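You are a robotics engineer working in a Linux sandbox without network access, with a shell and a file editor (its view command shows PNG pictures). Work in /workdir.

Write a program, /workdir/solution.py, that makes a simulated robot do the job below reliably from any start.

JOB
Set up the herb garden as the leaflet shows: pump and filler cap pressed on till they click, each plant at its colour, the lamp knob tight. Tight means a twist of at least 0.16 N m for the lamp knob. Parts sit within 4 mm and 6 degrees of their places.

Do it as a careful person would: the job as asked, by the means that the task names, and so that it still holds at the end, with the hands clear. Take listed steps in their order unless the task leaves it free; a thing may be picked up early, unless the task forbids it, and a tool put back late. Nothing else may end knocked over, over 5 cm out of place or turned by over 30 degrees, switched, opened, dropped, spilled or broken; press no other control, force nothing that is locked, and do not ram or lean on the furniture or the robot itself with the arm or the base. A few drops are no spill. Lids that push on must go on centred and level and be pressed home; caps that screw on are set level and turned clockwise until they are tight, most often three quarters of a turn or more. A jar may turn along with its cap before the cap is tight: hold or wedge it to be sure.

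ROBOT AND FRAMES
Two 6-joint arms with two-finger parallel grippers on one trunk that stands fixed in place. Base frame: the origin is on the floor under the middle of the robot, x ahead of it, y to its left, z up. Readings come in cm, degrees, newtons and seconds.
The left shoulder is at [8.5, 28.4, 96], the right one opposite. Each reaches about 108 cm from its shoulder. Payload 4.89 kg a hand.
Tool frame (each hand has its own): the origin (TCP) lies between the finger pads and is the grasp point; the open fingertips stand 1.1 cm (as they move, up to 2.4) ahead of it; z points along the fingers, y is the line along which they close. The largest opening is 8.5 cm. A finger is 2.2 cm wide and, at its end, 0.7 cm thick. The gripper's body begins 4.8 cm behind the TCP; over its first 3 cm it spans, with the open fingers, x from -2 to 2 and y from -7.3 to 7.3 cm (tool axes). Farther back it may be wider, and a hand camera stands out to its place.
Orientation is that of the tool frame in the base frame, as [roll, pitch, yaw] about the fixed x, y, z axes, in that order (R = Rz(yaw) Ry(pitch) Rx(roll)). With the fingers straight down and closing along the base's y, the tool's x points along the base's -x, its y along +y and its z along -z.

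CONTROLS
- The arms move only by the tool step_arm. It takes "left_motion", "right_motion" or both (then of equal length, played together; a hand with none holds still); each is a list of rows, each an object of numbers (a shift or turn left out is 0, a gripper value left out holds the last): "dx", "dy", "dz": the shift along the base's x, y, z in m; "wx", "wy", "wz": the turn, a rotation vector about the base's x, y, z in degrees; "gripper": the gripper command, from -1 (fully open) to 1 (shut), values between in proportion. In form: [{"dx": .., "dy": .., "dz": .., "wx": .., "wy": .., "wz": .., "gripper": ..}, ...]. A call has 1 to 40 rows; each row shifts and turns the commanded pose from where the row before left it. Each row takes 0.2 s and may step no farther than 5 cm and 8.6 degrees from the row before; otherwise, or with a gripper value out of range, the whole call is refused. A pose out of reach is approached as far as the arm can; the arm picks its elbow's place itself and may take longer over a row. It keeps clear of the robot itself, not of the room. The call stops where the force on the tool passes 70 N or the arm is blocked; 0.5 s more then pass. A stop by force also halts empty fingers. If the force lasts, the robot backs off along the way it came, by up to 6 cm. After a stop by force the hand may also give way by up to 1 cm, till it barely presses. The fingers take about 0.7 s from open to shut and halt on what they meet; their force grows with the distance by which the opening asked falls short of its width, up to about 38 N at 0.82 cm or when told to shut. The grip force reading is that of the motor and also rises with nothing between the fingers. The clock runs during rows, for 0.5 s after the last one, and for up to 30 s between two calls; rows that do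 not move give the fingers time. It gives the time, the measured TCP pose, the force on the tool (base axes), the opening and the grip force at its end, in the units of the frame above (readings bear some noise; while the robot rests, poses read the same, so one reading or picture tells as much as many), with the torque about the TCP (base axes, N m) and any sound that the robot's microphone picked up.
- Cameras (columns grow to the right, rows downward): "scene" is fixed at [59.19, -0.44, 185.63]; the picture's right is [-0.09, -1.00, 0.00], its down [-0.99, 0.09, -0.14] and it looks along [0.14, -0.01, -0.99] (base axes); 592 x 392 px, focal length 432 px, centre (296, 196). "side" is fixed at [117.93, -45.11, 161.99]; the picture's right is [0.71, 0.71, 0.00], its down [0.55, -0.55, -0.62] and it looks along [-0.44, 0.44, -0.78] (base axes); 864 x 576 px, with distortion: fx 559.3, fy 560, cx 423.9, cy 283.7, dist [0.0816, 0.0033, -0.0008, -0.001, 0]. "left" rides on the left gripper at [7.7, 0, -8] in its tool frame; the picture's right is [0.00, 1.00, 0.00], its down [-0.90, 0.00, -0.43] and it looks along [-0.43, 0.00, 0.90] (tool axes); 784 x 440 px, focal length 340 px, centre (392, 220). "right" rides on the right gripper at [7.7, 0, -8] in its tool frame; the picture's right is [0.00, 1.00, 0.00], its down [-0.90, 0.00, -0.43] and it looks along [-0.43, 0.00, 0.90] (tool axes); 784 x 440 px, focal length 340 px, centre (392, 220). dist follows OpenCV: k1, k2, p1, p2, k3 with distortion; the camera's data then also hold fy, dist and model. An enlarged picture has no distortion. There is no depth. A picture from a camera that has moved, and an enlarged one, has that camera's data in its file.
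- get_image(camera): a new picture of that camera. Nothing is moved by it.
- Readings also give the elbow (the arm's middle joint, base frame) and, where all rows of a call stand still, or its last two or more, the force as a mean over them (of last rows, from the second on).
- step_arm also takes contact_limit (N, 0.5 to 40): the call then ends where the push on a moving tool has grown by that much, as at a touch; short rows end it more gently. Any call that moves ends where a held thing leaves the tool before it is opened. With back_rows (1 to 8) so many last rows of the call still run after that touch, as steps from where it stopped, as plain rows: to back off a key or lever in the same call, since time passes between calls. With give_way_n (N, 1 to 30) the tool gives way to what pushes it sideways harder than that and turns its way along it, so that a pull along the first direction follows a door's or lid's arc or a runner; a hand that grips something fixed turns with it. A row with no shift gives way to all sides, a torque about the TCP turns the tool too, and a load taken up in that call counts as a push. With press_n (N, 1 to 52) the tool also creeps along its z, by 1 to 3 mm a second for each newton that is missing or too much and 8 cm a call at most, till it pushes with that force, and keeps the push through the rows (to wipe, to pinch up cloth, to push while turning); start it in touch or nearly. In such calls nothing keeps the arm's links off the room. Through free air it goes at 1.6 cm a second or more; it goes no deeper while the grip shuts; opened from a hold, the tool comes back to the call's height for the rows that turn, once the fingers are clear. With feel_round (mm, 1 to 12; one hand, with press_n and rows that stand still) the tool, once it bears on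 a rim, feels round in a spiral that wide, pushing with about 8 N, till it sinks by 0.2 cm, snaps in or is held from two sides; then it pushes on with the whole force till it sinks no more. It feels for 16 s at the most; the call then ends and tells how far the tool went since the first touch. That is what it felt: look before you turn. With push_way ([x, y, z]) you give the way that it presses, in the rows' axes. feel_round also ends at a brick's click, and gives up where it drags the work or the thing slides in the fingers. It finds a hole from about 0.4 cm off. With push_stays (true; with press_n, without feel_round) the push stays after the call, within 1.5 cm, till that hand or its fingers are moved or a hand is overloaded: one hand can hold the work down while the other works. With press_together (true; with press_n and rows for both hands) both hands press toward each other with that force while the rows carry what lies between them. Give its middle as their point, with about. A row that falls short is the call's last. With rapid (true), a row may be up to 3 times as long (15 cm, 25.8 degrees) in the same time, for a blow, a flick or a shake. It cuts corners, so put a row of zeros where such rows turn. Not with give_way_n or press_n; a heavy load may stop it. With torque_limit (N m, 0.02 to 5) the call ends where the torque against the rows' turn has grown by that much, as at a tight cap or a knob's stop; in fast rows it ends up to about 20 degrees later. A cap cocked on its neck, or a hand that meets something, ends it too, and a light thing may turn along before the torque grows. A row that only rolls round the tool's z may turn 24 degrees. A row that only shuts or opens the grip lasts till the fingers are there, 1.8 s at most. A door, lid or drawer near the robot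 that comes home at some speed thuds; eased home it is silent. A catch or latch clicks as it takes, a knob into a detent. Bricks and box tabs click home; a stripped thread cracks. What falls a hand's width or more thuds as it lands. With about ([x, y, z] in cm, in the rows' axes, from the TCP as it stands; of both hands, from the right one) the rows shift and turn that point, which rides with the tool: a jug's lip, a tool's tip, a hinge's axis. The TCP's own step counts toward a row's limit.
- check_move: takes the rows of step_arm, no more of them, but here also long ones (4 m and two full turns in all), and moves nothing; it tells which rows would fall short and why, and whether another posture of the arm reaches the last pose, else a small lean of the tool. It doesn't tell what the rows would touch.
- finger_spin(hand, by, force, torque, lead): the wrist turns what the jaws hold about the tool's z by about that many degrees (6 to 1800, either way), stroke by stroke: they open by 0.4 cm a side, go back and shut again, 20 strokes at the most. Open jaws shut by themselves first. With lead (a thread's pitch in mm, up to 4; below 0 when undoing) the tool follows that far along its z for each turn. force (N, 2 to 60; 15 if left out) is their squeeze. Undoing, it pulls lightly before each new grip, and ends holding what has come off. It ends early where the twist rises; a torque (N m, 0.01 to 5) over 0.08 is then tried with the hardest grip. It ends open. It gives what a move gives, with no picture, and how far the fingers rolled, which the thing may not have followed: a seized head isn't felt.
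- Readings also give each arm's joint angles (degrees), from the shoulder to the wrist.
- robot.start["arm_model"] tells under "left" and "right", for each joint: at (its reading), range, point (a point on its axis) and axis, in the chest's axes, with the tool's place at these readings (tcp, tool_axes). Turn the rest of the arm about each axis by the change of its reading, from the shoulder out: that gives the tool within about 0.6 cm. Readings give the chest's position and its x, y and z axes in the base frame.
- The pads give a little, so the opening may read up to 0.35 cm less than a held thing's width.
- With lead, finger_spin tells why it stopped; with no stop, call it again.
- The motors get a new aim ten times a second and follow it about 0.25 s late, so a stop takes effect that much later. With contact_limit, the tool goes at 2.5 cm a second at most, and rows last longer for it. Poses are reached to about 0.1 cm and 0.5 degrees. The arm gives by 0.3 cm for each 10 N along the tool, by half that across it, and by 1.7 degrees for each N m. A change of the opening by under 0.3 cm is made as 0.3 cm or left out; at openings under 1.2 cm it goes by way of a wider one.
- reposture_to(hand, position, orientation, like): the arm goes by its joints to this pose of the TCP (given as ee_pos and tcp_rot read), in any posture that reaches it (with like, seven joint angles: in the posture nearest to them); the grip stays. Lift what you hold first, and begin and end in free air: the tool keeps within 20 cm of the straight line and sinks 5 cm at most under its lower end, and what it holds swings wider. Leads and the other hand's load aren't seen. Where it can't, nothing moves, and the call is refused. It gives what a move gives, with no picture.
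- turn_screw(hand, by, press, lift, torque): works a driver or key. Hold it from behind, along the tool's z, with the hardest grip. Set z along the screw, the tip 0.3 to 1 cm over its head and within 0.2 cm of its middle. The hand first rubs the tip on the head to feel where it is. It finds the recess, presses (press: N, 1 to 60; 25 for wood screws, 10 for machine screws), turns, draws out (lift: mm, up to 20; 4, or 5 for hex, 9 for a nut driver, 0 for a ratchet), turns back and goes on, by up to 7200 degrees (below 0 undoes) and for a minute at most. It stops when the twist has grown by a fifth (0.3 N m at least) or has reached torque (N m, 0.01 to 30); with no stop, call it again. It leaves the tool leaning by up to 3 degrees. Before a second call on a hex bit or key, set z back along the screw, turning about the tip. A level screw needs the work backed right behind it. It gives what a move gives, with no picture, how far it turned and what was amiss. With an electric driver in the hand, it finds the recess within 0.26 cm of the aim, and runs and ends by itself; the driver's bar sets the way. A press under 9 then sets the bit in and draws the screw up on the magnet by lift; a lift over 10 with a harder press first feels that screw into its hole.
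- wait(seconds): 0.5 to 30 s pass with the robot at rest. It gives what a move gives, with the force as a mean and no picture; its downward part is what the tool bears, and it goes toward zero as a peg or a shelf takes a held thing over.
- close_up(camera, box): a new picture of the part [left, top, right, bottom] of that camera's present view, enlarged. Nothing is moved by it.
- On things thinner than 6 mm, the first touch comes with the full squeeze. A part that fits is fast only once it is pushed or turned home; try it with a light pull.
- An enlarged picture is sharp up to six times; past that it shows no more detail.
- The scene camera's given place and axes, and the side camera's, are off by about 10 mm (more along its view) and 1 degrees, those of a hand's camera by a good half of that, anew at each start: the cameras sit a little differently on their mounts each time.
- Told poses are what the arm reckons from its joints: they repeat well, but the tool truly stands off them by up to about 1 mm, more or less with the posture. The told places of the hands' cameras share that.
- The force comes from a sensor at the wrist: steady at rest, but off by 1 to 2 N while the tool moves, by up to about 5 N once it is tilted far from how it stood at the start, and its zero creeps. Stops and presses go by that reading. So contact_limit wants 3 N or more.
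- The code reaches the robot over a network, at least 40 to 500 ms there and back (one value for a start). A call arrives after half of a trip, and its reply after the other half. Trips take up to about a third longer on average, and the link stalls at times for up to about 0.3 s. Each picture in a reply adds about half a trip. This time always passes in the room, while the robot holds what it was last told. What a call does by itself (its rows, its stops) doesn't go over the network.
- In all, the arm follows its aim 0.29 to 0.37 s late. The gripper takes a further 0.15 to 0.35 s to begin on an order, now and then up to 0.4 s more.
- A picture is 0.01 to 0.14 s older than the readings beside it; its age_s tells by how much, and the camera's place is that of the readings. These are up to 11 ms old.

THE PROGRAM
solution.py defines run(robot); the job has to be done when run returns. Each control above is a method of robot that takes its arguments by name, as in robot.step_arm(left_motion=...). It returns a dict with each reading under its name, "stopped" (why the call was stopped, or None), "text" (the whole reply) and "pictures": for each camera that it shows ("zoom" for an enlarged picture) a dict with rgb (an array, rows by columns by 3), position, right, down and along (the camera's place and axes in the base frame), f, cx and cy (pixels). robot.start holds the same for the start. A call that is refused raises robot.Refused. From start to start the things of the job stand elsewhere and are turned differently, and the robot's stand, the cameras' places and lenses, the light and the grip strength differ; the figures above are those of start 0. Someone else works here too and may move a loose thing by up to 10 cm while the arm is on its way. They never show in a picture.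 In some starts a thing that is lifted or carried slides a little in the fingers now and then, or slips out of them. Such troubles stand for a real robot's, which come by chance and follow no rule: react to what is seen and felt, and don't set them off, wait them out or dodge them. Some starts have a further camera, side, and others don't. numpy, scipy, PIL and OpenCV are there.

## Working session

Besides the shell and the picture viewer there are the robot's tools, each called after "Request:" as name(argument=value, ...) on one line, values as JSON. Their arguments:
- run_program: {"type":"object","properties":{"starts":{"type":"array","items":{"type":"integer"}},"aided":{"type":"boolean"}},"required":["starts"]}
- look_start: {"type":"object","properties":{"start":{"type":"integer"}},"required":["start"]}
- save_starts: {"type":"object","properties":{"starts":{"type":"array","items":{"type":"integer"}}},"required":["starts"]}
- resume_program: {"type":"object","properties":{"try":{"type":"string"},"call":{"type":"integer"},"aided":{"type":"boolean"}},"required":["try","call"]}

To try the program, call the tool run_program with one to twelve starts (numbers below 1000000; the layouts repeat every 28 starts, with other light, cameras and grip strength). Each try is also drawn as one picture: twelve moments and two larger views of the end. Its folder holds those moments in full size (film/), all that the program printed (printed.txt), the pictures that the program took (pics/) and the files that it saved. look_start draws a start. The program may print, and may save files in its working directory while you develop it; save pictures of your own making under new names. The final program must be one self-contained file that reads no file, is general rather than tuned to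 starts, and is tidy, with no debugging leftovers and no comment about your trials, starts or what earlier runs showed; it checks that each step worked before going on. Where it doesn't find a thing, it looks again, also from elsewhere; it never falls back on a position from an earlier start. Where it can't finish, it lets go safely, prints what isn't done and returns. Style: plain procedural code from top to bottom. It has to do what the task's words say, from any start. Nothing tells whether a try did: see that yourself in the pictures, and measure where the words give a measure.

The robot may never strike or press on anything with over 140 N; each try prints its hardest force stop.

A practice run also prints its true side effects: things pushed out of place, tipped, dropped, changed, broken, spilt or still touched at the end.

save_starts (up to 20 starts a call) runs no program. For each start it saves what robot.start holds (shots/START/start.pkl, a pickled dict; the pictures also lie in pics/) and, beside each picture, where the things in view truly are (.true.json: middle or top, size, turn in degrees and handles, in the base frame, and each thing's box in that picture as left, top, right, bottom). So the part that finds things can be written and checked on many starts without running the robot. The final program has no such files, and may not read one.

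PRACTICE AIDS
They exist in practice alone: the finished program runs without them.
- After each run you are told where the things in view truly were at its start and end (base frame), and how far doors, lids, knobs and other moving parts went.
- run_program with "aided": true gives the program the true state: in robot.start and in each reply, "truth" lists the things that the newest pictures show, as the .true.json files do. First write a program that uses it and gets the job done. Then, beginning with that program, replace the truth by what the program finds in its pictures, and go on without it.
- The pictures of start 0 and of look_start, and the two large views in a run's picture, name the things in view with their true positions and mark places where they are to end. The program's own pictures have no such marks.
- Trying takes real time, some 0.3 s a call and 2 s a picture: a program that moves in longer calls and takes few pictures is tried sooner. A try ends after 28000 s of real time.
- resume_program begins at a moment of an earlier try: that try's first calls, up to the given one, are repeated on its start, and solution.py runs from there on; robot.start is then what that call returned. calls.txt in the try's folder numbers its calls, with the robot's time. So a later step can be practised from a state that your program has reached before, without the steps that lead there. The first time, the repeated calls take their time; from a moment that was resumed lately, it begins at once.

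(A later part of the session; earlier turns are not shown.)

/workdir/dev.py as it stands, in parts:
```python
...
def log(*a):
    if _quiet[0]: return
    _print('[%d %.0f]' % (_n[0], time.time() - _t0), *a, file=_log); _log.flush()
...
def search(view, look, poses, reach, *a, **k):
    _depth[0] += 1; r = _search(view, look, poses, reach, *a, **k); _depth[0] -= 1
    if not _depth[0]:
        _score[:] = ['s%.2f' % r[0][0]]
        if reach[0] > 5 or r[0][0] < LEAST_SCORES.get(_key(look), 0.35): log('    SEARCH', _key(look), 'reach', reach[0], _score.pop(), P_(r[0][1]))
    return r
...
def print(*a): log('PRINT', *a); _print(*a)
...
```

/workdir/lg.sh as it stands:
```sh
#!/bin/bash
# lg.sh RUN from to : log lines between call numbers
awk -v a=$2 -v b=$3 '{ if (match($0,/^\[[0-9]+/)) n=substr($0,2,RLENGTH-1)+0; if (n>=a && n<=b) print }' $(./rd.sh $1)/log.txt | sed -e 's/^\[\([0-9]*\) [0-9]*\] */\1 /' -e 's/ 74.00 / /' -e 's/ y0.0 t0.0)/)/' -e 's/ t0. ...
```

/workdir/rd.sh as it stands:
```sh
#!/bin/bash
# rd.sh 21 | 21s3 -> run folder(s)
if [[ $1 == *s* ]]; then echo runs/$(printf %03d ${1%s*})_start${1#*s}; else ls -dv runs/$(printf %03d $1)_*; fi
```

Request:
run_program(starts=[30,29,31,32,34,35,36,37,38,39,40,41], aided=true)

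```text
start 30: the program ran to its end; ended at 1184 s after 379 calls; force stops 0; side effects: none; picture: runs/034_start30/film.png
truly, at the start (base frame, cm): garden tank middle [91.6, 5.2, 78.1], turned -92.0 degrees; planting deck middle [68.8, 3.2, 75.1], turned -88.0 degrees; grow basket middle [70.3, 45.0, 76.9], turned -88.0 degrees; purple basil seedling middle [93.0, 42.9, 78.8], turned -83.0 degrees; grow basket middle [70.5, 38.8, 76.9], turned -88.0 degrees; purple basil seedling middle [88.2, 29.9, 78.8], turned -33.0 degrees; grow basket middle [70.8, 32.6, 76.9], turned -88.0 degrees; rosemary seedling middle [94.4, 30.6, 79.9], turned 17.0 degrees; grow basket middle [76.4, 45.2, 76.9], turned -88.0 degrees; rosemary seedling middle [87.5, 36.1, 79.9], turned 67.0 degrees; grow basket middle [76.7, 39.1, 76.9], turned -88.0 degrees; seed plug middle [86.8, 42.2, 77.2], turned 117.0 degrees; grow basket middle [77.0, 32.9, 76.9], turned -88.0 degrees; seed plug middle [93.7, 36.8, 77.2], turned 167.0 degrees; clear dome middle [93.7, -18.9, 75.8], turned -106.0 degrees; clear dome middle [91.8, -29.5, 75.8], turned -91.0 degrees
truly, at the end (base frame, cm): garden tank middle [72.3, 3.3, 78.1], turned -90.0 degrees; planting deck middle [70.6, 3.4, 82.5], turned -90.0 degrees; grow basket middle [66.9, 9.3, 80.5], turned -89.0 degrees; purple basil seedling middle [74.0, 9.2, 82.8], turned -6.0 degrees; grow basket middle [67.0, -2.4, 80.5], turned -45.0 degrees; purple basil seedling middle [67.0, -2.5, 82.8], turned -46.0 degrees; grow basket middle [70.7, -8.1, 80.5], turned -135.0 degrees; rosemary seedling middle [74.1, -2.3, 83.9], turned 10.0 degrees; grow basket middle [70.6, 15.0, 80.5], turned 0.0 degrees; rosemary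 seedling middle [66.8, 9.3, 83.9], turned 60.0 degrees; grow basket middle [74.1, 9.2, 80.5], turned -45.0 degrees; seed plug middle [70.7, -8.1, 81.2], turned 110.0 degrees; grow basket middle [74.2, -2.4, 80.5], turned -31.0 degrees; seed plug middle [70.5, 15.0, 81.2], turned 149.0 degrees; clear dome middle [70.6, 15.0, 83.8], turned -105.0 degrees; clear dome middle [70.7, -8.0, 83.8], turned -91.0 degrees
The herb garden is set up.

start 29: the program ran to its end; ended at 1199 s after 364 calls; force stops 0; side effects: none; picture: runs/034_start29/film.png
truly, at the start (base frame, cm): garden tank middle [90.7, 2.9, 78.1], turned -79.0 degrees; planting deck middle [68.5, 8.5, 75.1], turned -90.0 degrees; grow basket middle [73.8, 45.3, 76.9], turned -105.0 degrees; purple basil seedling middle [95.9, 38.6, 78.8], turned -93.0 degrees; grow basket middle [72.1, 39.3, 76.9], turned -105.0 degrees; purple basil seedling middle [89.0, 26.6, 78.8], turned -43.0 degrees; grow basket middle [70.5, 33.4, 76.9], turned -105.0 degrees; rosemary seedling middle [95.2, 26.2, 79.9], turned 7.0 degrees; grow basket middle [79.7, 43.7, 76.9], turned -105.0 degrees; rosemary seedling middle [89.3, 32.7, 79.9], turned 57.0 degrees; grow basket middle [78.1, 37.7, 76.9], turned -105.0 degrees; seed plug middle [89.7, 38.9, 77.2], turned 107.0 degrees; grow basket middle [76.5, 31.7, 76.9], turned -105.0 degrees; seed plug middle [95.5, 32.4, 77.2], turned 157.0 degrees; clear dome middle [93.9, -18.1, 75.8], turned -93.0 degrees; clear dome middle [91.0, -25.9, 75.8], turned -119.0 degrees
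truly, at the end (base frame, cm): garden tank middle [75.2, -1.3, 78.1], turned -89.0 degrees; planting deck middle [73.5, -1.4, 82.5], turned -89.0 degrees; grow basket middle [69.8, 4.3, 80.5], turned -105.0 degrees; purple basil seedling middle [76.9, 4.5, 82.8], turned 180.0 degrees; grow basket middle [70.1, -7.3, 80.5], turned -135.0 degrees; purple basil seedling middle [70.1, -7.3, 82.8], turned -27.0 degrees; grow basket middle [73.7, -12.8, 80.5], turned -45.0 degrees; rosemary seedling middle [77.1, -7.2, 83.9], turned 12.0 degrees; grow basket middle [73.4, 10.1, 80.5], turned 165.0 degrees; rosemary seedling middle [69.7, 4.3, 83.9], turned 61.0 degrees; grow basket middle [76.9, 4.5, 80.5], turned -134.0 degrees; seed plug middle [73.7, -12.8, 81.2], turned 111.0 degrees; grow basket middle [77.2, -7.2, 80.5], turned -148.0 degrees; seed plug middle [73.4, 10.1, 81.2], turned 149.0 degrees; clear dome middle [73.7, -12.9, 83.8], turned -92.0 degrees; clear dome middle [73.3, 10.1, 83.8], turned -118.0 degrees
The herb garden is set up.

start 31: the program ran to its end; ended at 1110 s after 365 calls; force stops 0; side effects: none; picture: runs/034_start31/film.png
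truly, at the start (base frame, cm): garden tank middle [89.4, 5.1, 78.1], turned -90.0 degrees; planting deck middle [72.2, 1.0, 75.1], turned -91.0 degrees; grow basket middle [67.7, 37.4, 76.9], turned -64.0 degrees; purple basil seedling middle [95.8, 43.8, 78.8], turned -81.0 degrees; grow basket middle [70.3, 31.8, 76.9], turned -64.0 degrees; purple basil seedling middle [91.5, 30.6, 78.8], turned -31.0 degrees; grow basket middle [73.0, 26.2, 76.9], turned -64.0 degrees; rosemary seedling middle [97.6, 31.6, 79.9], turned 19.0 degrees; grow basket middle [73.2, 40.0, 76.9], turned -64.0 degrees; rosemary seedling middle [90.6, 36.8, 79.9], turned 69.0 degrees; grow basket middle [75.9, 34.5, 76.9], turned -64.0 degrees; seed plug middle [89.6, 42.9, 77.2], turned 119.0 degrees; grow basket middle [78.6, 28.9, 76.9], turned -64.0 degrees; seed plug middle [96.7, 37.7, 77.2], turned 169.0 degrees; clear dome middle [95.7, -17.4, 75.8], turned -81.0 degrees; clear dome middle [94.6, -29.8, 75.8], turned -108.0 degrees
truly, at the end (base frame, cm): garden tank middle [75.2, -1.6, 78.1], turned -90.0 degrees; planting deck middle [73.6, -1.5, 82.5], turned -90.0 degrees; grow basket middle [70.1, 4.2, 80.5], turned -60.0 degrees; purple basil seedling middle [77.2, 4.1, 82.8], turned -147.0 degrees; grow basket middle [70.1, -7.3, 80.5], turned -45.0 degrees; purple basil seedling middle [70.0, -7.3, 82.8], turned -22.0 degrees; grow basket middle [73.7, -13.0, 80.5], turned -135.0 degrees; rosemary seedling middle [77.1, -7.4, 83.9], turned 11.0 degrees; grow basket middle [73.6, 10.0, 80.5], turned -165.0 degrees; rosemary seedling middle [70.0, 4.3, 83.9], turned 60.0 degrees; grow basket middle [77.3, 4.2, 80.5], turned -32.0 degrees; seed plug middle [73.6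, -13.1, 81.2], turned 126.0 degrees; grow basket middle [77.2, -7.4, 80.5], turned -30.0 degrees; seed plug middle [73.5, 9.9, 81.2], turned 175.0 degrees; clear dome middle [73.6, 10.0, 83.8], turned -79.0 degrees; clear dome middle [73.7, -13.0, 83.8], turned -107.0 degrees
The herb garden is set up.

start 32: the program ran to its end; ended at 1213 s after 407 calls; force stops 0; side effects: none; picture: runs/034_start32/film.png
truly, at the start (base frame, cm): garden tank middle [93.0, 3.8, 78.1], turned -85.0 degrees; planting deck middle [73.1, 1.3, 75.1], turned -96.0 degrees; grow basket middle [65.7, 36.4, 76.9], turned -85.0 degrees; purple basil seedling middle [89.9, 41.3, 78.8], turned -83.0 degrees; grow basket middle [66.2, 30.2, 76.9], turned -85.0 degrees; purple basil seedling middle [85.3, 28.3, 78.8], turned -33.0 degrees; grow basket middle [66.7, 24.0, 76.9], turned -85.0 degrees; rosemary seedling middle [91.5, 29.0, 79.9], turned 17.0 degrees; grow basket middle [71.8, 36.9, 76.9], turned -85.0 degrees; rosemary seedling middle [84.5, 34.4, 79.9], turned 67.0 degrees; grow basket middle [72.4, 30.7, 76.9], turned -85.0 degrees; seed plug middle [83.8, 40.6, 77.2], turned 117.0 degrees; grow basket middle [72.9, 24.5, 76.9], turned -85.0 degrees; seed plug middle [90.7, 35.2, 77.2], turned 167.0 degrees; clear dome middle [94.2, -16.0, 75.8], turned -80.0 degrees; clear dome middle [93.0, -25.4, 75.8], turned -115.0 degrees
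truly, at the end (base frame, cm): garden tank middle [73.7, 0.8, 78.1], turned -90.0 degrees; planting deck middle [71.9, 0.7, 82.5], turned -90.0 degrees; grow basket middle [68.2, 6.5, 80.5], turned -107.0 degrees; purple basil seedling middle [75.4, 6.5, 82.8], turned 0.0 degrees; grow basket middle [68.4, -5.1, 80.5], turned -44.0 degrees; purple basil seedling middle [68.4, -5.1, 82.8], turned -48.0 degrees; grow basket middle [71.9, -10.8, 80.5], turned -134.0 degrees; rosemary seedling middle [75.5, -5.1, 83.9], turned 10.0 degrees; grow basket middle [71.9, 12.2, 80.5], turned 169.0 degrees; rosemary seedling middle [68.2, 6.5, 83.9], turned 60.0 degrees; grow basket middle [75.5, 6.5, 80.5], turned -45.0 degrees; seed plug middle [71.9, -10.8, 81.2], turned 107.0 degrees; grow basket middle [75.5, -5.1, 80.5], turned -31.0 degrees; seed plug middle [72.0, 12.2, 81.2], turned 160.0 degrees; clear dome middle [71.9, -10.7, 83.8], turned -79.0 degrees; clear dome middle [71.9, 12.2, 83.8], turned -114.0 degrees
post: it did not go in
lamp: it slipped out of the fingers
The herb garden is set up.

start 34: the program ran to its end; ended at 1023 s after 360 calls; force stops 0; side effects: none; picture: runs/034_start34/film.png
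truly, at the start (base frame, cm): garden tank middle [90.3, 2.0, 78.1], turned -91.0 degrees; planting deck middle [71.4, 5.5, 75.1], turned -95.0 degrees; grow basket middle [66.1, 40.5, 76.9], turned -83.0 degrees; purple basil seedling middle [93.9, 41.8, 78.8], turned -114.0 degrees; grow basket middle [66.9, 34.4, 76.9], turned -83.0 degrees; purple basil seedling middle [83.1, 33.1, 78.8], turned -64.0 degrees; grow basket middle [67.7, 28.2, 76.9], turned -83.0 degrees; rosemary seedling middle [88.8, 30.5, 79.9], turned -14.0 degrees; grow basket middle [72.3, 41.3, 76.9], turned -83.0 degrees; rosemary seedling middle [85.7, 38.7, 79.9], turned 36.0 degrees; grow basket middle [73.0, 35.1, 76.9], turned -83.0 degrees; seed plug middle [88.2, 44.3, 77.2], turned 86.0 degrees; grow basket middle [73.8, 29.0, 76.9], turned -83.0 degrees; seed plug middle [91.3, 36.1, 77.2], turned 136.0 degrees; clear dome middle [94.3, -17.8, 75.8], turned -75.0 degrees; clear dome middle [91.3, -30.2, 75.8], turned -66.0 degrees
truly, at the end (base frame, cm): garden tank middle [75.0, -1.9, 78.1], turned -90.0 degrees; planting deck middle [73.4, -2.0, 82.5], turned -90.0 degrees; grow basket middle [69.7, 3.8, 80.5], turned -89.0 degrees; purple basil seedling middle [76.8, 3.8, 82.8], turned -180.0 degrees; grow basket middle [69.8, -7.8, 80.5], turned -29.0 degrees; purple basil seedling middle [69.8, -7.9, 82.8], turned -25.0 degrees; grow basket middle [73.5, -13.4, 80.5], turned -135.0 degrees; rosemary seedling middle [76.9, -7.7, 83.9], turned -17.0 degrees; grow basket middle [73.4, 9.6, 80.5], turned 1.0 degrees; rosemary seedling middle [69.7, 3.7, 83.9], turned 30.0 degrees; grow basket middle [76.9, 3.8, 80.5], turned -44.0 degrees; seed plug middle [73.5, -13.4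, 81.2], turned 80.0 degrees; grow basket middle [77.0, -7.7, 80.5], turned -30.0 degrees; seed plug middle [73.3, 9.6, 81.2], turned 115.0 degrees; clear dome middle [73.5, -13.4, 83.8], turned -75.0 degrees; clear dome middle [73.3, 9.6, 83.8], turned -66.0 degrees
The herb garden is set up.

start 35: the program ran to its end; ended at 1231 s after 410 calls; force stops 0; side effects: none; picture: runs/034_start35/film.png
truly, at the start (base frame, cm): garden tank middle [90.9, 3.1, 78.1], turned -80.0 degrees; planting deck middle [69.7, 1.3, 75.1], turned -94.0 degrees; grow basket middle [65.8, 41.6, 76.9], turned -84.0 degrees; purple basil seedling middle [89.3, 39.4, 78.8], turned -73.0 degrees; grow basket middle [66.5, 35.4, 76.9], turned -84.0 degrees; purple basil seedling middle [87.0, 25.7, 78.8], turned -23.0 degrees; grow basket middle [67.1, 29.2, 76.9], turned -84.0 degrees; rosemary seedling middle [92.9, 27.6, 79.9], turned 27.0 degrees; grow basket middle [72.0, 42.2, 76.9], turned -84.0 degrees; rosemary seedling middle [85.2, 31.7, 79.9], turned 77.0 degrees; grow basket middle [72.7, 36.1, 76.9], turned -84.0 degrees; seed plug middle [83.3, 37.6, 77.2], turned 127.0 degrees; grow basket middle [73.3, 29.9, 76.9], turned -84.0 degrees; seed plug middle [91.1, 33.5, 77.2], turned 177.0 degrees; clear dome middle [94.3, -18.9, 75.8], turned -77.0 degrees; clear dome middle [93.2, -29.3, 75.8], turned -91.0 degrees
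truly, at the end (base frame, cm): garden tank middle [73.4, 1.1, 78.1], turned -90.0 degrees; planting deck middle [71.7, 1.1, 82.5], turned -90.0 degrees; grow basket middle [68.1, 6.9, 80.5], turned -105.0 degrees; purple basil seedling middle [75.1, 6.8, 82.8], turned -1.0 degrees; grow basket middle [68.2, -4.7, 80.5], turned -49.0 degrees; purple basil seedling middle [68.2, -4.7, 82.8], turned -48.0 degrees; grow basket middle [71.7, -10.4, 80.5], turned 82.0 degrees; rosemary seedling middle [75.3, -4.7, 83.9], turned 41.0 degrees; grow basket middle [71.7, 12.6, 80.5], turned 16.0 degrees; rosemary seedling middle [68.1, 6.8, 83.9], turned 90.0 degrees; grow basket middle [75.2, 6.8, 80.5], turned -45.0 degrees; seed plug middle [71.7, -10.4, 81.2], turned 125.0 degrees; grow basket middle [75.3, -4.7, 80.5], turned -143.0 degrees; seed plug middle [71.8, 12.5, 81.2], turned 175.0 degrees; clear dome middle [71.7, -10.3, 83.8], turned -76.0 degrees; clear dome middle [71.7, 12.6, 83.8], turned -92.0 degrees
basket 1: it slipped out of the fingers
basket 1: it slipped out of the fingers
The herb garden is set up.

start 36: the program ran to its end; ended at 1086 s after 367 calls; force stops 0; side effects: none; picture: runs/034_start36/film.png
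truly, at the start (base frame, cm): garden tank middle [91.3, 5.0, 78.1], turned -85.0 degrees; planting deck middle [68.1, 3.9, 75.1], turned -90.0 degrees; grow basket middle [66.5, 42.7, 76.9], turned -91.0 degrees; purple basil seedling middle [92.9, 40.1, 78.8], turned -106.0 degrees; grow basket middle [66.4, 36.5, 76.9], turned -91.0 degrees; purple basil seedling middle [83.5, 30.0, 78.8], turned -56.0 degrees; grow basket middle [66.2, 30.3, 76.9], turned -91.0 degrees; rosemary seedling middle [89.4, 28.2, 79.9], turned -6.0 degrees; grow basket middle [72.7, 42.6, 76.9], turned -91.0 degrees; rosemary seedling middle [85.2, 35.9, 79.9], turned 44.0 degrees; grow basket middle [72.6, 36.4, 76.9], turned -91.0 degrees; seed plug middle [87.0, 41.9, 77.2], turned 94.0 degrees; grow basket middle [72.4, 30.2, 76.9], turned -91.0 degrees; seed plug middle [91.2, 34.2, 77.2], turned 144.0 degrees; clear dome middle [91.1, -18.3, 75.8], turned -109.0 degrees; clear dome middle [95.8, -27.5, 75.8], turned -103.0 degrees
truly, at the end (base frame, cm): garden tank middle [74.0, 0.1, 78.1], turned -90.0 degrees; planting deck middle [72.3, 0.1, 82.5], turned -90.0 degrees; grow basket middle [68.6, 5.9, 80.5], turned -90.0 degrees; purple basil seedling middle [75.8, 5.9, 82.8], turned 179.0 degrees; grow basket middle [68.8, -5.8, 80.5], turned -135.0 degrees; purple basil seedling middle [68.7, -5.8, 82.8], turned -50.0 degrees; grow basket middle [72.4, -11.4, 80.5], turned -44.0 degrees; rosemary seedling middle [75.8, -5.7, 83.9], turned -20.0 degrees; grow basket middle [72.2, 11.6, 80.5], turned 180.0 degrees; rosemary seedling middle [68.5, 5.9, 83.9], turned 31.0 degrees; grow basket middle [75.9, 5.9, 80.5], turned -135.0 degrees; seed plug middle [72.4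, -11.3, 81.2], turned 96.0 degrees; grow basket middle [75.8, -5.7, 80.5], turned -150.0 degrees; seed plug middle [72.3, 11.6, 81.2], turned 145.0 degrees; clear dome middle [72.2, 11.6, 83.8], turned -109.0 degrees; clear dome middle [72.4, -11.4, 83.8], turned -103.0 degrees
The herb garden is set up.

start 37: the program ran to its end; ended at 1124 s after 376 calls; force stops 0; side effects: none; picture: runs/034_start37/film.png
truly, at the start (base frame, cm): garden tank middle [89.9, 3.4, 78.1], turned -90.0 degrees; planting deck middle [68.9, 9.3, 75.1], turned -89.0 degrees; grow basket middle [66.3, 42.2, 76.9], turned -67.0 degrees; purple basil seedling middle [93.6, 42.6, 78.8], turned -85.0 degrees; grow basket middle [68.7, 36.5, 76.9], turned -67.0 degrees; purple basil seedling middle [88.5, 29.8, 78.8], turned -35.0 degrees; grow basket middle [71.2, 30.8, 76.9], turned -67.0 degrees; rosemary seedling middle [94.7, 30.3, 79.9], turned 15.0 degrees; grow basket middle [72.0, 44.6, 76.9], turned -67.0 degrees; rosemary seedling middle [88.0, 35.9, 79.9], turned 65.0 degrees; grow basket middle [74.4, 38.9, 76.9], turned -67.0 degrees; seed plug middle [87.4, 42.1, 77.2], turned 115.0 degrees; grow basket middle [76.9, 33.2, 76.9], turned -67.0 degrees; seed plug middle [94.1, 36.5, 77.2], turned 165.0 degrees; clear dome middle [92.9, -16.2, 75.8], turned -107.0 degrees; clear dome middle [94.1, -26.1, 75.8], turned -104.0 degrees
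truly, at the end (base frame, cm): garden tank middle [78.8, 9.3, 78.1], turned -82.0 degrees; planting deck middle [77.2, 9.0, 82.5], turned -82.0 degrees; grow basket middle [72.8, 14.2, 80.5], turned -67.0 degrees; purple basil seedling middle [79.9, 15.3, 82.8], turned -171.0 degrees; grow basket middle [74.5, 2.7, 80.5], turned -36.0 degrees; purple basil seedling middle [74.5, 2.7, 82.8], turned -5.0 degrees; grow basket middle [78.8, -2.4, 80.5], turned -126.0 degrees; rosemary seedling middle [81.5, 3.8, 83.9], turned 19.0 degrees; grow basket middle [75.6, 20.4, 80.5], turned -156.0 degrees; rosemary seedling middle [72.8, 14.2, 83.9], turned 68.0 degrees; grow basket middle [80.0, 15.3, 80.5], turned -36.0 degrees; seed plug middle [78.8, -2.4, 81.2], turned 117.0 degrees; grow basket middle [81.6, 3.8, 80.5], turned -23.0 degrees; seed plug middle [75.6, 20.4, 81.2], turned 153.0 degrees; clear dome middle [75.6, 20.5, 83.8], turned -98.0 degrees; clear dome middle [78.9, -2.3, 83.8], turned -97.0 degrees
The herb garden is set up.

start 38: the program ran to its end; ended at 1169 s after 362 calls; force stops 0; side effects: none; picture: runs/034_start38/film.png
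truly, at the start (base frame, cm): garden tank middle [90.0, 1.7, 78.1], turned -93.0 degrees; planting deck middle [72.0, 5.1, 75.1], turned -91.0 degrees; grow basket middle [69.9, 41.1, 76.9], turned -91.0 degrees; purple basil seedling middle [92.0, 38.6, 78.8], turned -88.0 degrees; grow basket middle [69.8, 34.9, 76.9], turned -91.0 degrees; purple basil seedling middle [86.3, 26.0, 78.8], turned -38.0 degrees; grow basket middle [69.7, 28.7, 76.9], turned -91.0 degrees; rosemary seedling middle [92.5, 26.2, 79.9], turned 12.0 degrees; grow basket middle [76.1, 41.0, 76.9], turned -91.0 degrees; rosemary seedling middle [86.0, 32.2, 79.9], turned 62.0 degrees; grow basket middle [76.0, 34.8, 76.9], turned -91.0 degrees; seed plug middle [85.8, 38.4, 77.2], turned 112.0 degrees; grow basket middle [75.9, 28.6, 76.9], turned -91.0 degrees; seed plug middle [92.2, 32.4, 77.2], turned 162.0 degrees; clear dome middle [99.7, -17.9, 75.8], turned -78.0 degrees; clear dome middle [100.3, -25.8, 75.8], turned -69.0 degrees
truly, at the end (base frame, cm): garden tank middle [74.5, -1.1, 78.1], turned -91.0 degrees; planting deck middle [72.8, -1.1, 82.5], turned -91.0 degrees; grow basket middle [69.3, 4.7, 80.5], turned -73.0 degrees; purple basil seedling middle [76.3, 4.6, 82.8], turned -1.0 degrees; grow basket middle [69.1, -6.9, 80.5], turned -135.0 degrees; purple basil seedling middle [69.0, -6.9, 82.8], turned -48.0 degrees; grow basket middle [72.8, -12.5, 80.5], turned -45.0 degrees; rosemary seedling middle [76.3, -6.9, 83.9], turned 9.0 degrees; grow basket middle [72.9, 10.4, 80.5], turned -170.0 degrees; rosemary seedling middle [69.2, 4.8, 83.9], turned 60.0 degrees; grow basket middle [76.4, 4.6, 80.5], turned -137.0 degrees; seed plug middle [72.9,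 -12.5, 81.2], turned 110.0 degrees; grow basket middle [76.3, -7.0, 80.5], turned -150.0 degrees; seed plug middle [72.8, 10.4, 81.2], turned 160.0 degrees; clear dome middle [72.9, 10.4, 83.8], turned -137.0 degrees; clear dome middle [72.7, -12.5, 83.8], turned -70.0 degrees
The herb garden is set up.

start 39: the program ran to its end; ended at 1037 s after 364 calls; force stops 0; side effects: none; picture: runs/034_start39/film.png
truly, at the start (base frame, cm): garden tank middle [87.8, 1.8, 78.1], turned -88.0 degrees; planting deck middle [68.5, 2.2, 75.1], turned -91.0 degrees; grow basket middle [74.3, 40.8, 76.9], turned -113.0 degrees; purple basil seedling middle [96.4, 41.8, 78.8], turned -70.0 degrees; grow basket middle [72.0, 35.1, 76.9], turned -113.0 degrees; purple basil seedling middle [94.9, 28.1, 78.8], turned -20.0 degrees; grow basket middle [69.6, 29.3, 76.9], turned -113.0 degrees; rosemary seedling middle [100.7, 30.2, 79.9], turned 30.0 degrees; grow basket middle [80.1, 38.4, 76.9], turned -113.0 degrees; rosemary seedling middle [92.8, 33.9, 79.9], turned 80.0 degrees; grow basket middle [77.7, 32.7, 76.9], turned -113.0 degrees; seed plug middle [90.6, 39.7, 77.2], turned 130.0 degrees; grow basket middle [75.3, 27.0, 76.9], turned -113.0 degrees; seed plug middle [98.6, 36.0, 77.2], turned -180.0 degrees; clear dome middle [93.4, -17.8, 75.8], turned -96.0 degrees; clear dome middle [90.7, -24.9, 75.8], turned -112.0 degrees
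truly, at the end (base frame, cm): garden tank middle [72.5, 2.7, 78.1], turned -89.0 degrees; planting deck middle [70.8, 2.7, 82.5], turned -89.0 degrees; grow basket middle [67.1, 8.4, 80.5], turned -119.0 degrees; purple basil seedling middle [74.1, 8.6, 82.8], turned 2.0 degrees; grow basket middle [67.4, -3.2, 80.5], turned -139.0 degrees; purple basil seedling middle [67.4, -3.1, 82.8], turned -44.0 degrees; grow basket middle [71.0, -8.8, 80.5], turned -44.0 degrees; rosemary seedling middle [74.4, -3.1, 83.9], turned 42.0 degrees; grow basket middle [70.5, 14.3, 80.5], turned -28.0 degrees; rosemary seedling middle [67.2, 8.4, 83.9], turned 92.0 degrees; grow basket middle [74.2, 8.6, 80.5], turned -134.0 degrees; seed plug middle [71.0, -8.8, 81.2], turned 126.0 degrees; grow basket middle [74.4, -3.0, 80.5], turned -142.0 degrees; seed plug middle [70.5, 14.3, 81.2], turned 177.0 degrees; clear dome middle [70.6, 14.3, 83.8], turned -95.0 degrees; clear dome middle [71.2, -8.8, 83.8], turned -126.0 degrees
The herb garden is set up.

start 40: the program ran to its end; ended at 1103 s after 374 calls; force stops 0; side effects: none; picture: runs/034_start40/film.png
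truly, at the start (base frame, cm): garden tank middle [91.9, 3.5, 78.1], turned -94.0 degrees; planting deck middle [70.5, 6.7, 75.1], turned -93.0 degrees; grow basket middle [70.5, 45.2, 76.9], turned -81.0 degrees; purple basil seedling middle [93.9, 44.0, 78.8], turned -77.0 degrees; grow basket middle [71.5, 39.1, 76.9], turned -81.0 degrees; purple basil seedling middle [90.7, 30.5, 78.8], turned -27.0 degrees; grow basket middle [72.5, 32.9, 76.9], turned -81.0 degrees; rosemary seedling middle [96.7, 31.9, 79.9], turned 23.0 degrees; grow basket middle [76.6, 46.2, 76.9], turned -81.0 degrees; rosemary seedling middle [89.3, 36.5, 79.9], turned 73.0 degrees; grow basket middle [77.6, 40.0, 76.9], turned -81.0 degrees; seed plug middle [87.9, 42.6, 77.2], turned 123.0 degrees; grow basket middle [78.6, 33.9, 76.9], turned -81.0 degrees; seed plug middle [95.3, 37.9, 77.2], turned 173.0 degrees; clear dome middle [97.2, -18.8, 75.8], turned -72.0 degrees; clear dome middle [92.2, -26.2, 75.8], turned -90.0 degrees
truly, at the end (base frame, cm): garden tank middle [73.8, 0.8, 78.1], turned -90.0 degrees; planting deck middle [72.1, 0.7, 82.5], turned -90.0 degrees; grow basket middle [68.4, 6.5, 80.5], turned -74.0 degrees; purple basil seedling middle [75.6, 6.6, 82.8], turned -179.0 degrees; grow basket middle [68.5, -5.1, 80.5], turned -44.0 degrees; purple basil seedling middle [68.4, -5.1, 82.8], turned -43.0 degrees; grow basket middle [72.1, -10.8, 80.5], turned -135.0 degrees; rosemary seedling middle [75.6, -5.1, 83.9], turned 25.0 degrees; grow basket middle [72.1, 12.2, 80.5], turned -164.0 degrees; rosemary seedling middle [68.3, 6.5, 83.9], turned 90.0 degrees; grow basket middle [75.7, 6.6, 80.5], turned -45.0 degrees; seed plug middle [72.1, -10.9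, 81.2], turned 125.0 degrees; grow basket middle [75.7, -5.1, 80.5], turned -30.0 degrees; seed plug middle [72.2, 12.2, 81.2], turned 161.0 degrees; clear dome middle [72.1, 12.2, 83.8], turned -74.0 degrees; clear dome middle [72.1, -10.8, 83.8], turned -85.0 degrees
dome 1: the fingers did not close on the dome 1
The herb garden is set up.

start 41: the program ran to its end; ended at 1069 s after 364 calls; force stops 0; side effects: none; picture: runs/034_start41/film.png
truly, at the start (base frame, cm): garden tank middle [90.9, 3.5, 78.1], turned -90.0 degrees; planting deck middle [68.5, 5.2, 75.1], turned -90.0 degrees; grow basket middle [70.3, 40.5, 76.9], turned -100.0 degrees; purple basil seedling middle [92.6, 40.6, 78.8], turned -79.0 degrees; grow basket middle [69.2, 34.4, 76.9], turned -100.0 degrees; purple basil seedling middle [88.8, 27.3, 78.8], turned -29.0 degrees; grow basket middle [68.1, 28.3, 76.9], turned -100.0 degrees; rosemary seedling middle [94.9, 28.4, 79.9], turned 21.0 degrees; grow basket middle [76.4, 39.4, 76.9], turned -100.0 degrees; rosemary seedling middle [87.7, 33.4, 79.9], turned 71.0 degrees; grow basket middle [75.3, 33.3, 76.9], turned -100.0 degrees; seed plug middle [86.6, 39.5, 77.2], turned 121.0 degrees; grow basket middle [74.2, 27.2, 76.9], turned -100.0 degrees; seed plug middle [93.8, 34.5, 77.2], turned 171.0 degrees; clear dome middle [93.5, -17.0, 75.8], turned -118.0 degrees; clear dome middle [94.3, -28.2, 75.8], turned -72.0 degrees
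truly, at the end (base frame, cm): garden tank middle [72.0, 3.5, 78.1], turned -90.0 degrees; planting deck middle [70.3, 3.6, 82.5], turned -90.0 degrees; grow basket middle [66.7, 9.3, 80.5], turned -106.0 degrees; purple basil seedling middle [73.7, 9.4, 82.8], turned 5.0 degrees; grow basket middle [66.8, -2.3, 80.5], turned -134.0 degrees; purple basil seedling middle [66.9, -2.2, 82.8], turned -45.0 degrees; grow basket middle [70.4, -7.9, 80.5], turned -45.0 degrees; rosemary seedling middle [73.9, -2.2, 83.9], turned 40.0 degrees; grow basket middle [70.3, 15.1, 80.5], turned -15.0 degrees; rosemary seedling middle [66.7, 9.3, 83.9], turned 90.0 degrees; grow basket middle [73.8, 9.4, 80.5], turned -135.0 degrees; seed plug middle [70.4, -7.8, 81.2], turned 126.0 degrees; grow basket middle [74.0, -2.2, 80.5], turned -149.0 degrees; seed plug middle [70.3, 15.1, 81.2], turned 175.0 degrees; clear dome middle [70.3, 15.1, 83.8], turned -119.0 degrees; clear dome middle [70.4, -8.0, 83.8], turned -73.0 degrees
The herb garden is set up.
```

```bash
cd /workdir; ./sm.sh 34 | grep -v "herb garden is\|===== end\|held thing left\|^ *$" | sed -e 's/\(\. \)\{3,\}/… /g' | cut -c1-230
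```

```text
== runs/034_start29
… 
== runs/034_start30
… bask5@173 h0.61 q1.00 o0.2; … post@320 h3.80 q.79 o0.2; . knob@378 h0.10,0.72 q.98 o0.1; 
== runs/034_start31
. deck@77 h0.51 q1.00 o0.1; cap@103 h1.07 q.98 o0.3; … 
== runs/034_start32
… bask5@173 h0.71 q.94 o0.1; … 
  316 PRINT post: it did not go in post@341 h1.27,1.32,3.77 q.80 o0.1; 
  351 PRINT lamp: it slipped out of the fingers 
  360 GUESS 32s 1.78 None 76.0 -29.8 74.8 t0 | 1.78 None 76.0 -29.8 74.8 t0 | 1.78 None 76… 
== runs/034_start34
… 
== runs/034_start35
. deck@77 h0.48 q1.00 o0.0; . 
  111 PRINT basket 1: it slipped out of the fingers 
  116 TRUTH grow basket [65.4, 17.7, 75.4] -86.0 tilt 81 
  120 GUESS 43s 1.51 None 65.0 17.7 75.5 t79 | 1.51 None 65.0 17.7 75.5 t79 | 1.34 None 65. 
  140 PRINT basket 1: it slipped out of the fingers 
  149 GUESS 30s 1.76 None 90.9 10.5 76.8 t0 | 1.76 None 90.9 10.5 76.8 t0 | 1.76 None 90.9  bask1@163 h-0.11,0.08 q.94 o0.1; … 
== runs/034_start36
pump@58 h0.39 q.67 o0.1; … lamp@336 h1.83 q.95 o0.3; . 
== runs/034_start37
. deck@77 h0.69 q1.00 o0.1; cap@103 h1.06 q1.00 o0.3; … dome1@284 h0.40 q.62 o0.0; … knob@375 h0.14,0.68 q.96 o0.0; 
== runs/034_start38
. deck@77 h0.46 q1.00 o0.2; … 
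== runs/034_start39
… 
== runs/034_start40
. deck@77 h0.53 q1.00 o0.1; … 
  278 PRINT dome 1: the fingers did not close on the dome 1 
  281 MOVED dome 1 92.3 -26.2 -> 89.4 -18.3
  . . post@327 h3.87 q.84 o0.2; . . 
== runs/034_start41
… 
```

```bash
cd /workdir && ./lg.sh 34s32 305 341 200 | grep -v "fit \(knob\|block\|lamp\)" | cut -c1-190 | sed -e 's/ M [-0-9. ]* w/ w/' | awk 'length>0' | head -48
```

```text
305 . 15 r 100.82 -33.97 97.38 y-15.2 l24.8 F 0.0 0.1 0.1 w 4.45  
306 fit post  (104.66 -34.98 74.40 y-15.5) q0.80 d 0.04 -0.02 0.00
307 . 3 r 102.10 -34.27 94.61 y-15.7 l25.3 F 0.2 0.2 0.3 w 4.45  
308 . 19 r 104.15 -34.77 90.24 y-15.7 l24.8 F 0.2 0.2 0.0 w 4.45 {'contact_limit': 7} 
309 . 1 r 104.14 -34.78 90.25 y-15.7 l24.8 F 0.1 0.0 -0.1 w 2.0  
309 HOLD post 104.14 -34.78 90.19 y-16 l25 slack 1.9 w 2.0
310 . 6 r 104.15 -34.78 94.54 y-15.7 l24.8 F 0.0 0.5 -1.7 w 2.0  
311 . 18 r 79.94 0.86 100.20 y0.1 l24.6 F 0.6 -0.1 -1.3 w 2.0  
312 fit post  (80.43 0.91 84.35 y0.1 t0.2) q0.72 d 0.00 0.02 0.00
312 fit post  (79.71 0.86 84.44 y0.1 t6.4) q0.60 d -0.72 -0.05 0.10
312 fit post  (80.42 0.89 84.80 y0.1 t0.3) q0.77 d -0.01 -0.02 0.45
312 grip 6.12 0.02 14.57 part (80.43 0.91 84.35 y0.1 t0.2)
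313 . 3 r 80.04 0.82 98.72 y0.1 l25.1 F -0.1 1.0 -0.9 w 2.0  
314 . 40 r 80.01 0.85 95.42 y0.1 l24.8 F 0.8 0.2 0.1 w 2.0 {'contact_limit': 4} STOP 31 (right) as much as was asked; the commanded pose now lies on the row's line, as far 
314 lower: high by 1.27
315 . 10 r 80.27 1.13 95.40 y-1.0 l24.4 F -2.3 -1.8 6.7 w 2.0 {'press_n': 9, 'feel_round': 4} the right tool went since the first touch: [0.29, 0.3, -0.05]
316 . 1 r 80.28 1.17 95.40 y-0.6 l24.4 F -2.0 -1.3 3.2 w 2.0  
316 PRINT post: it did not go in
317 . 3 r 80.36 1.16 98.23 y-0.6 l24.4 F -1.3 -0.2 -1.9 w 2.0  
318 . 19 r 104.11 -34.79 95.89 y-15.7 l25.3 F 0.5 -0.4 -0.7 w 2.0  
319 fit post  (104.69 -34.73 80.05 y-15.7 t0.8) q0.68 d -0.14 0.06 0.00
319 fit post  (104.02 -34.52 80.18 y-15.7 t6.8) q0.58 d -0.67 0.21 0.13
319 fit post  (104.44 -34.67 79.29 y-15.7 t1.1) q0.74 d -0.25 0.06 -0.76
319 grip 6.26 0.04 14.50 part (104.69 -34.73 80.05 y-15.7 t0.8)
320 . 3 r 104.28 -34.89 94.54 y-15.7 l24.6 F 0.3 0.1 -1.1 w 2.0  
321 . 40 r 104.27 -34.97 91.57 y-15.2 l25.1 F 0.2 0.4 0.7 w 2.0 {'contact_limit': 4} STOP 29 (right) as much as was asked; the commanded pose now lies on the row's line, as
321 lower: high by 1.32
322 . 1 r 104.27 -34.97 91.57 y-15.2 l25.1 F 0.1 0.3 0.1 w 4.39  
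323 . 8 r 100.95 -34.02 98.76 y-15.2 l25.1 F 0.1 0.0 -0.7 w 4.39  
324 . 1 r 100.95 -34.02 98.76 y-15.2 l25.1 F 0.3 0.2 -0.8 w 4.39  
325 . 15 r 70.52 0.84 98.83 y-0.2 l0.4 F 0.8 0.4 -0.2 w 4.39  
326 fit deck  (71.83 0.85 81.40) q0.99 d -0.01 0.02 0.00
327 . 15 r 100.89 -33.90 97.37 y-15.3 l25.2 F 0.1 0.2 0.2 w 4.39  
328 fit post  (104.77 -35.05 74.40 y-15.3) q0.82 d 0.07 -0.05 0.00
329 . 3 r 102.16 -34.41 94.64 y-15.3 l24.6 F 0.3 0.2 0.4 w 4.39  
330 . 19 r 104.19 -34.82 90.08 y-15.3 l25.3 F -0.1 0.1 -0.1 w 4.39 {'contact_limit': 7} 
331 . 1 r 104.18 -34.82 90.09 y-15.3 l25.3 F 0.1 0.3 0.0 w 2.0  
331 HOLD post 104.18 -34.82 90.03 y-15 l25 slack 2.1 w 2.0
332 . 6 r 104.18 -34.84 94.33 y-15.3 l25.2 F 0.1 0.4 -1.7 w 2.0  
333 . 18 r 79.86 0.86 100.00 y-0.4 l25.1 F 0.4 -0.4 -1.4 w 2.0  
334 fit post  (80.47 0.93 84.31 y-0.4 t0.3) q0.83 d 0.04 -0.00 0.00
334 grip 6.08 -0.00 14.42 part (80.47 0.93 84.31 y-0.4 t0.3)
335 . 3 r 79.89 0.84 98.63 y0.2 l25.7 F 0.3 0.3 -0.9 w 2.0  
336 . 40 r 79.94 0.93 97.76 y0.2 l25.5 F 0.7 0.6 -0.5 w 2.0 {'contact_limit': 4} STOP 11 (right) as much as was asked; the commanded pose now lies on the row's line, as fa
336 lower: high by 3.77
337 . 10 r 80.03 0.86 93.86 y0.4 l25.3 F -0.1 0.5 6.6 w 2.0 {'press_n': 9, 'feel_round': 4} the right tool went since the first touch: [0.13, -0.04, -0.03]
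338 . 1 r 80.02 0.88 93.86 y0.4 l25.3 F 0.3 0.4 4.1 w 2.0  
339 . 1 r 80.02 0.89 93.86 y0.3 l25.2 F 0.3 0.5 0.0 w 4.39  
```

```bash
cd /workdir && ./lg.sh 34s35 121 141 200 | grep -v "fit \(knob\|block\|lamp\|deck\|dome\|.* rack\)\|SEARCH" | cut -c1-170 | sed -e 's/ M [-0-9. ]* w/ w/' | head -40; ./lg.sh 34s31 96 103 150 | sed -e 's/ M [-0-9. ]* w/ w/'
```

```text
121 . 1 l 69.25 9.12 97.42 y95.1 l0.1 F -0.1 0.1 0.2 w 4.6  
122 . 22 l 55.76 16.90 82.64 y4.7 l49.5 F -1.4 0.7 -2.8 w 4.6  
124 . 3 l 58.11 17.13 80.69 y4.8 l49.3 F -1.6 1.5 -2.7 w 4.6  
125 . 19 l 61.84 17.45 77.49 y4.8 l49.3 F -1.6 0.8 -2.6 w 4.6 {'contact_limit': 7} 
126 . 1 l 61.83 17.45 77.49 y4.8 l49.3 F -1.4 0.9 -2.6 w 3.59  
126 HOLD basket 1 61.83 17.45 77.30 y5 l49 slack 31.9 w 3.59
127 . 2 l 61.85 17.46 78.64 y4.8 l49.3 F -1.7 1.3 -3.1 w 3.59  
128 . 31 l 91.21 11.34 82.97 y89.8 l29.9 F 0.8 -0.5 -0.7 w 3.59  
129 TRUTH grow basket [91.3, 10.1, 79.1] 0.0 tilt 2
129 fit basket  (91.23 10.07 76.53 y89.9 t0.2) q1.00 d 0.02 -0.15 0.00
129 grip -2.02 -0.02 6.06 part (91.23 10.07 76.53 y89.9 t0.2)
130 . 3 l 91.32 11.62 81.63 y90.3 l30.1 F 1.1 0.1 -0.8 w 3.59  
131 . 16 l 91.25 11.61 80.33 y89.8 l29.9 F 1.0 -0.5 0.7 w 3.59 {'contact_limit': 4} STOP 15 (left) as much as was asked; the commanded pose now lies on
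131 lower: high by -0.11
132 . 1 l 91.25 11.61 80.33 y89.8 l29.9 F 0.6 0.0 0.0 w 4.55  
133 . 8 l 91.28 15.56 87.23 y89.8 l29.9 F 0.0 0.0 -0.4 w 4.55  
134 . 20 l 90.25 10.48 88.65 y-0.1 l0.4 F 0.0 -0.2 -1.4 w 4.55  
135 TRUTH grow basket [91.3, 10.4, 76.4] 0.0 tilt 0
135 fit basket  (91.33 10.38) q0.97 d 0.02 0.07 0.00
135 fit basket  (91.33 10.38) q0.97 d -0.00 0.00 0.00
136 . 3 l 91.36 10.39 85.63 y-0.1 l0.2 F 0.1 -0.5 -0.4 w 4.55  
137 . 19 l 91.35 10.39 80.71 y-0.1 l0.4 F 0.2 -0.1 0.0 w 4.55 {'contact_limit': 7} 
138 . 1 l 91.36 10.39 80.74 y0.1 l0.4 F 0.2 -0.5 -0.1 w 3.41  
138 HOLD basket 1 91.36 10.39 80.55 y0 l0 slack 1.0 w 3.41
139 . 2 l 91.37 10.40 81.89 y0.1 l0.4 F 0.1 -0.7 -0.7 w 3.41  
140 . 19 l 89.29 10.57 90.77 y0.6 l0.4 F -0.2 0.4 -1.3 w 0.0  STOP 4 (left hand): the held thing left the tool; the commanded pose is now the measured 
140 PRINT basket 1: it slipped out of the fingers
141 . 1 l 89.27 10.57 90.78 y0.6 l0.4 F -0.1 0.3 -1.2 w 0.99  
96 fit cap  (73.49 -1.68 85.92 y0.4 t0.4) q0.85 d -0.02 -0.02 0.00
96 grip 0.05 -0.02 2.40 part (73.49 -1.68 85.92 y0.4 t0.4)
96 fit deck  (73.53 -1.69 81.40 y0.4) q1.00 d 0.04 -0.06 0.00
97 . 4 r 73.60 -1.73 86.86 y0.4 l0.1 F -0.2 0.2 0.2 w 3.64  
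98 . 24 r 73.61 -1.59 85.92 y0.4 l0.1 F 0.0 -0.1 0.4 w 3.64 {'contact_limit': 6} STOP 13 (right) as much as was asked; the commande
98 lower: high by 1.07
99 . 10 r 73.74 -1.50 84.29 y-1.0 l0.1 F -3.5 -2.2 4.0 w 3.56 {'press_n': 38, 'feel_round': 4} the right tool went since the first t
100 . 4 r 73.75 -1.48 85.12 y-0.9 l0.2 F -1.0 -0.4 -1.8 w 3.56  
101 . 1 r 73.82 -1.43 85.24 y-0.9 l0.2 F -0.1 0.1 -0.1 w 5.0  
102 . 9 r 73.79 -1.50 93.19 y-0.9 l0.2 F -0.2 0.4 -0.6 w 5.0  
103 fit deck  (73.68 -1.53 81.40 y0.4) q1.00 d 0.15 0.15 0.00
103 fit cap  (73.72 -1.52 82.40 y0.4) q0.98 d 0.03 0.02 0.00
103 INSTALLED cap 0.19 0.17 0.00 1.00
103 ===== cap call 103 t 269.1
103 ===== 5 call 103 t 269.1
```

```bash
cd /workdir && python3 - <<'EOF'
import re,glob,collections,numpy as np
W=collections.defaultdict(list)
for f in sorted(glob.glob('runs/03[234]*/log.txt')):
    L=open(f).read().split('\n'); last=None
    for i,l in enumerate(L):
        m=re.search(r'HOLD (\D+?)( \d)? ([\d.]+ [-\d.]+ [\d.]+) y(\S+) l(\S+) slack (\S+) w ([\d.]+)',l)
        if m: W[m.group(1)].append(float(m.group(7))); last=(i,l)
        if 'slipped' in l:
            print(f[5:16],last[1][last[1].index('HOLD'):])
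            print('    ',[ (re.search(r'\. (\d+) . (\S+ \S+ \S+)',x).groups(), re.search(r' w ([\d.]+)',x).group(1), re.findall(r'row (\d+)',x)) for x in L[last[0]+1:i] if re.search(r'\. (\d+) . ',x)])
for k,v in W.items(): print(k,len(v),np.round(np.percentile(v,[0,2,10,50,100]),2))
EOF
grep -h "slipped\|left the tool" runs/01[3-9]*/log.txt runs/02[0-3]*/log.txt | cut -c1-100 | head
```

```text
032_start1/ HOLD basket 1 70.42 33.35 80.82 y30 l0 slack 17.3 w 3.57
     [(('7', '70.34 33.36 86.18'), '3.57', []), (('20', '71.92 8.26 92.18'), '0.0', ['10'])]
032_start9/ HOLD basket 6 71.96 44.60 80.95 y8 l0 slack 8.1 w 3.48
     [(('7', '71.92 44.59 86.35'), '3.48', []), (('18', '75.81 20.70 90.80'), '0.0', ['16'])]
033_start30 HOLD basket 4 76.75 39.00 80.96 y-43 l0 slack 13.8 w 3.56
     [(('7', '76.74 39.01 85.77'), '0.0', ['7'])]
034_start32 HOLD lamp 75.34 -30.48 76.71 y5 l0 slack 11.6 w 2.6
     [(('2', '75.35 -30.47 77.97'), '2.6', []), (('22', '75.32 -30.43 98.87'), '0.0', ['7'])]
034_start35 HOLD basket 1 67.13 29.28 80.84 y-39 l0 slack 20.1 w 3.56
     [(('7', '67.09 29.27 86.20'), '3.56', []), (('18', '69.01 11.96 92.20'), '0.0', ['8'])]
034_start35 HOLD basket 1 91.36 10.39 80.55 y0 l0 slack 1.0 w 3.41
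     [(('2', '91.37 10.40 81.89'), '3.41', []), (('19', '89.29 10.57 90.77'), '0.0', ['4'])]
pump 22 [3.51 3.51 3.53 3.56 3.59]
deck 45 [2.87 2.87 2.87 2.88 2.89]
cap 22 [3.6  3.6  3.61 3.65 3.7 ]
basket 139 [3.41 3.44 3.48 3.56 3.61]
basil 44 [2.13 2.18 2.2  2.21 2.52]
rosemary 46 [2.15 2.15 2.15 2.2  2.21]
seed plug 44 [2.12 2.15 2.16 2.18 2.21]
dome 44 [4.08 4.08 4.08 4.13 4.21]
post 23 [1.99 1.99 1.99 2.   2.01]
lamp 22 [2.58 2.58 2.59 2.6  2.61]
knob 24 [2.68 2.69 2.72 2.76 2.81]
[347 627] PRINT knob: the part slipped out of the fingers
[68 101] PRINT deck: the part slipped out of the fingers
[304 369]   . 22 r 92.58 -15.99 95.56 y-0.4 l11.9 F 0.5 0.2 -0.1 M -0.06 0.05 -0.02 w 3.88  stopped 
[304 369] PRINT dome 2: the part slipped out of the fingers
```

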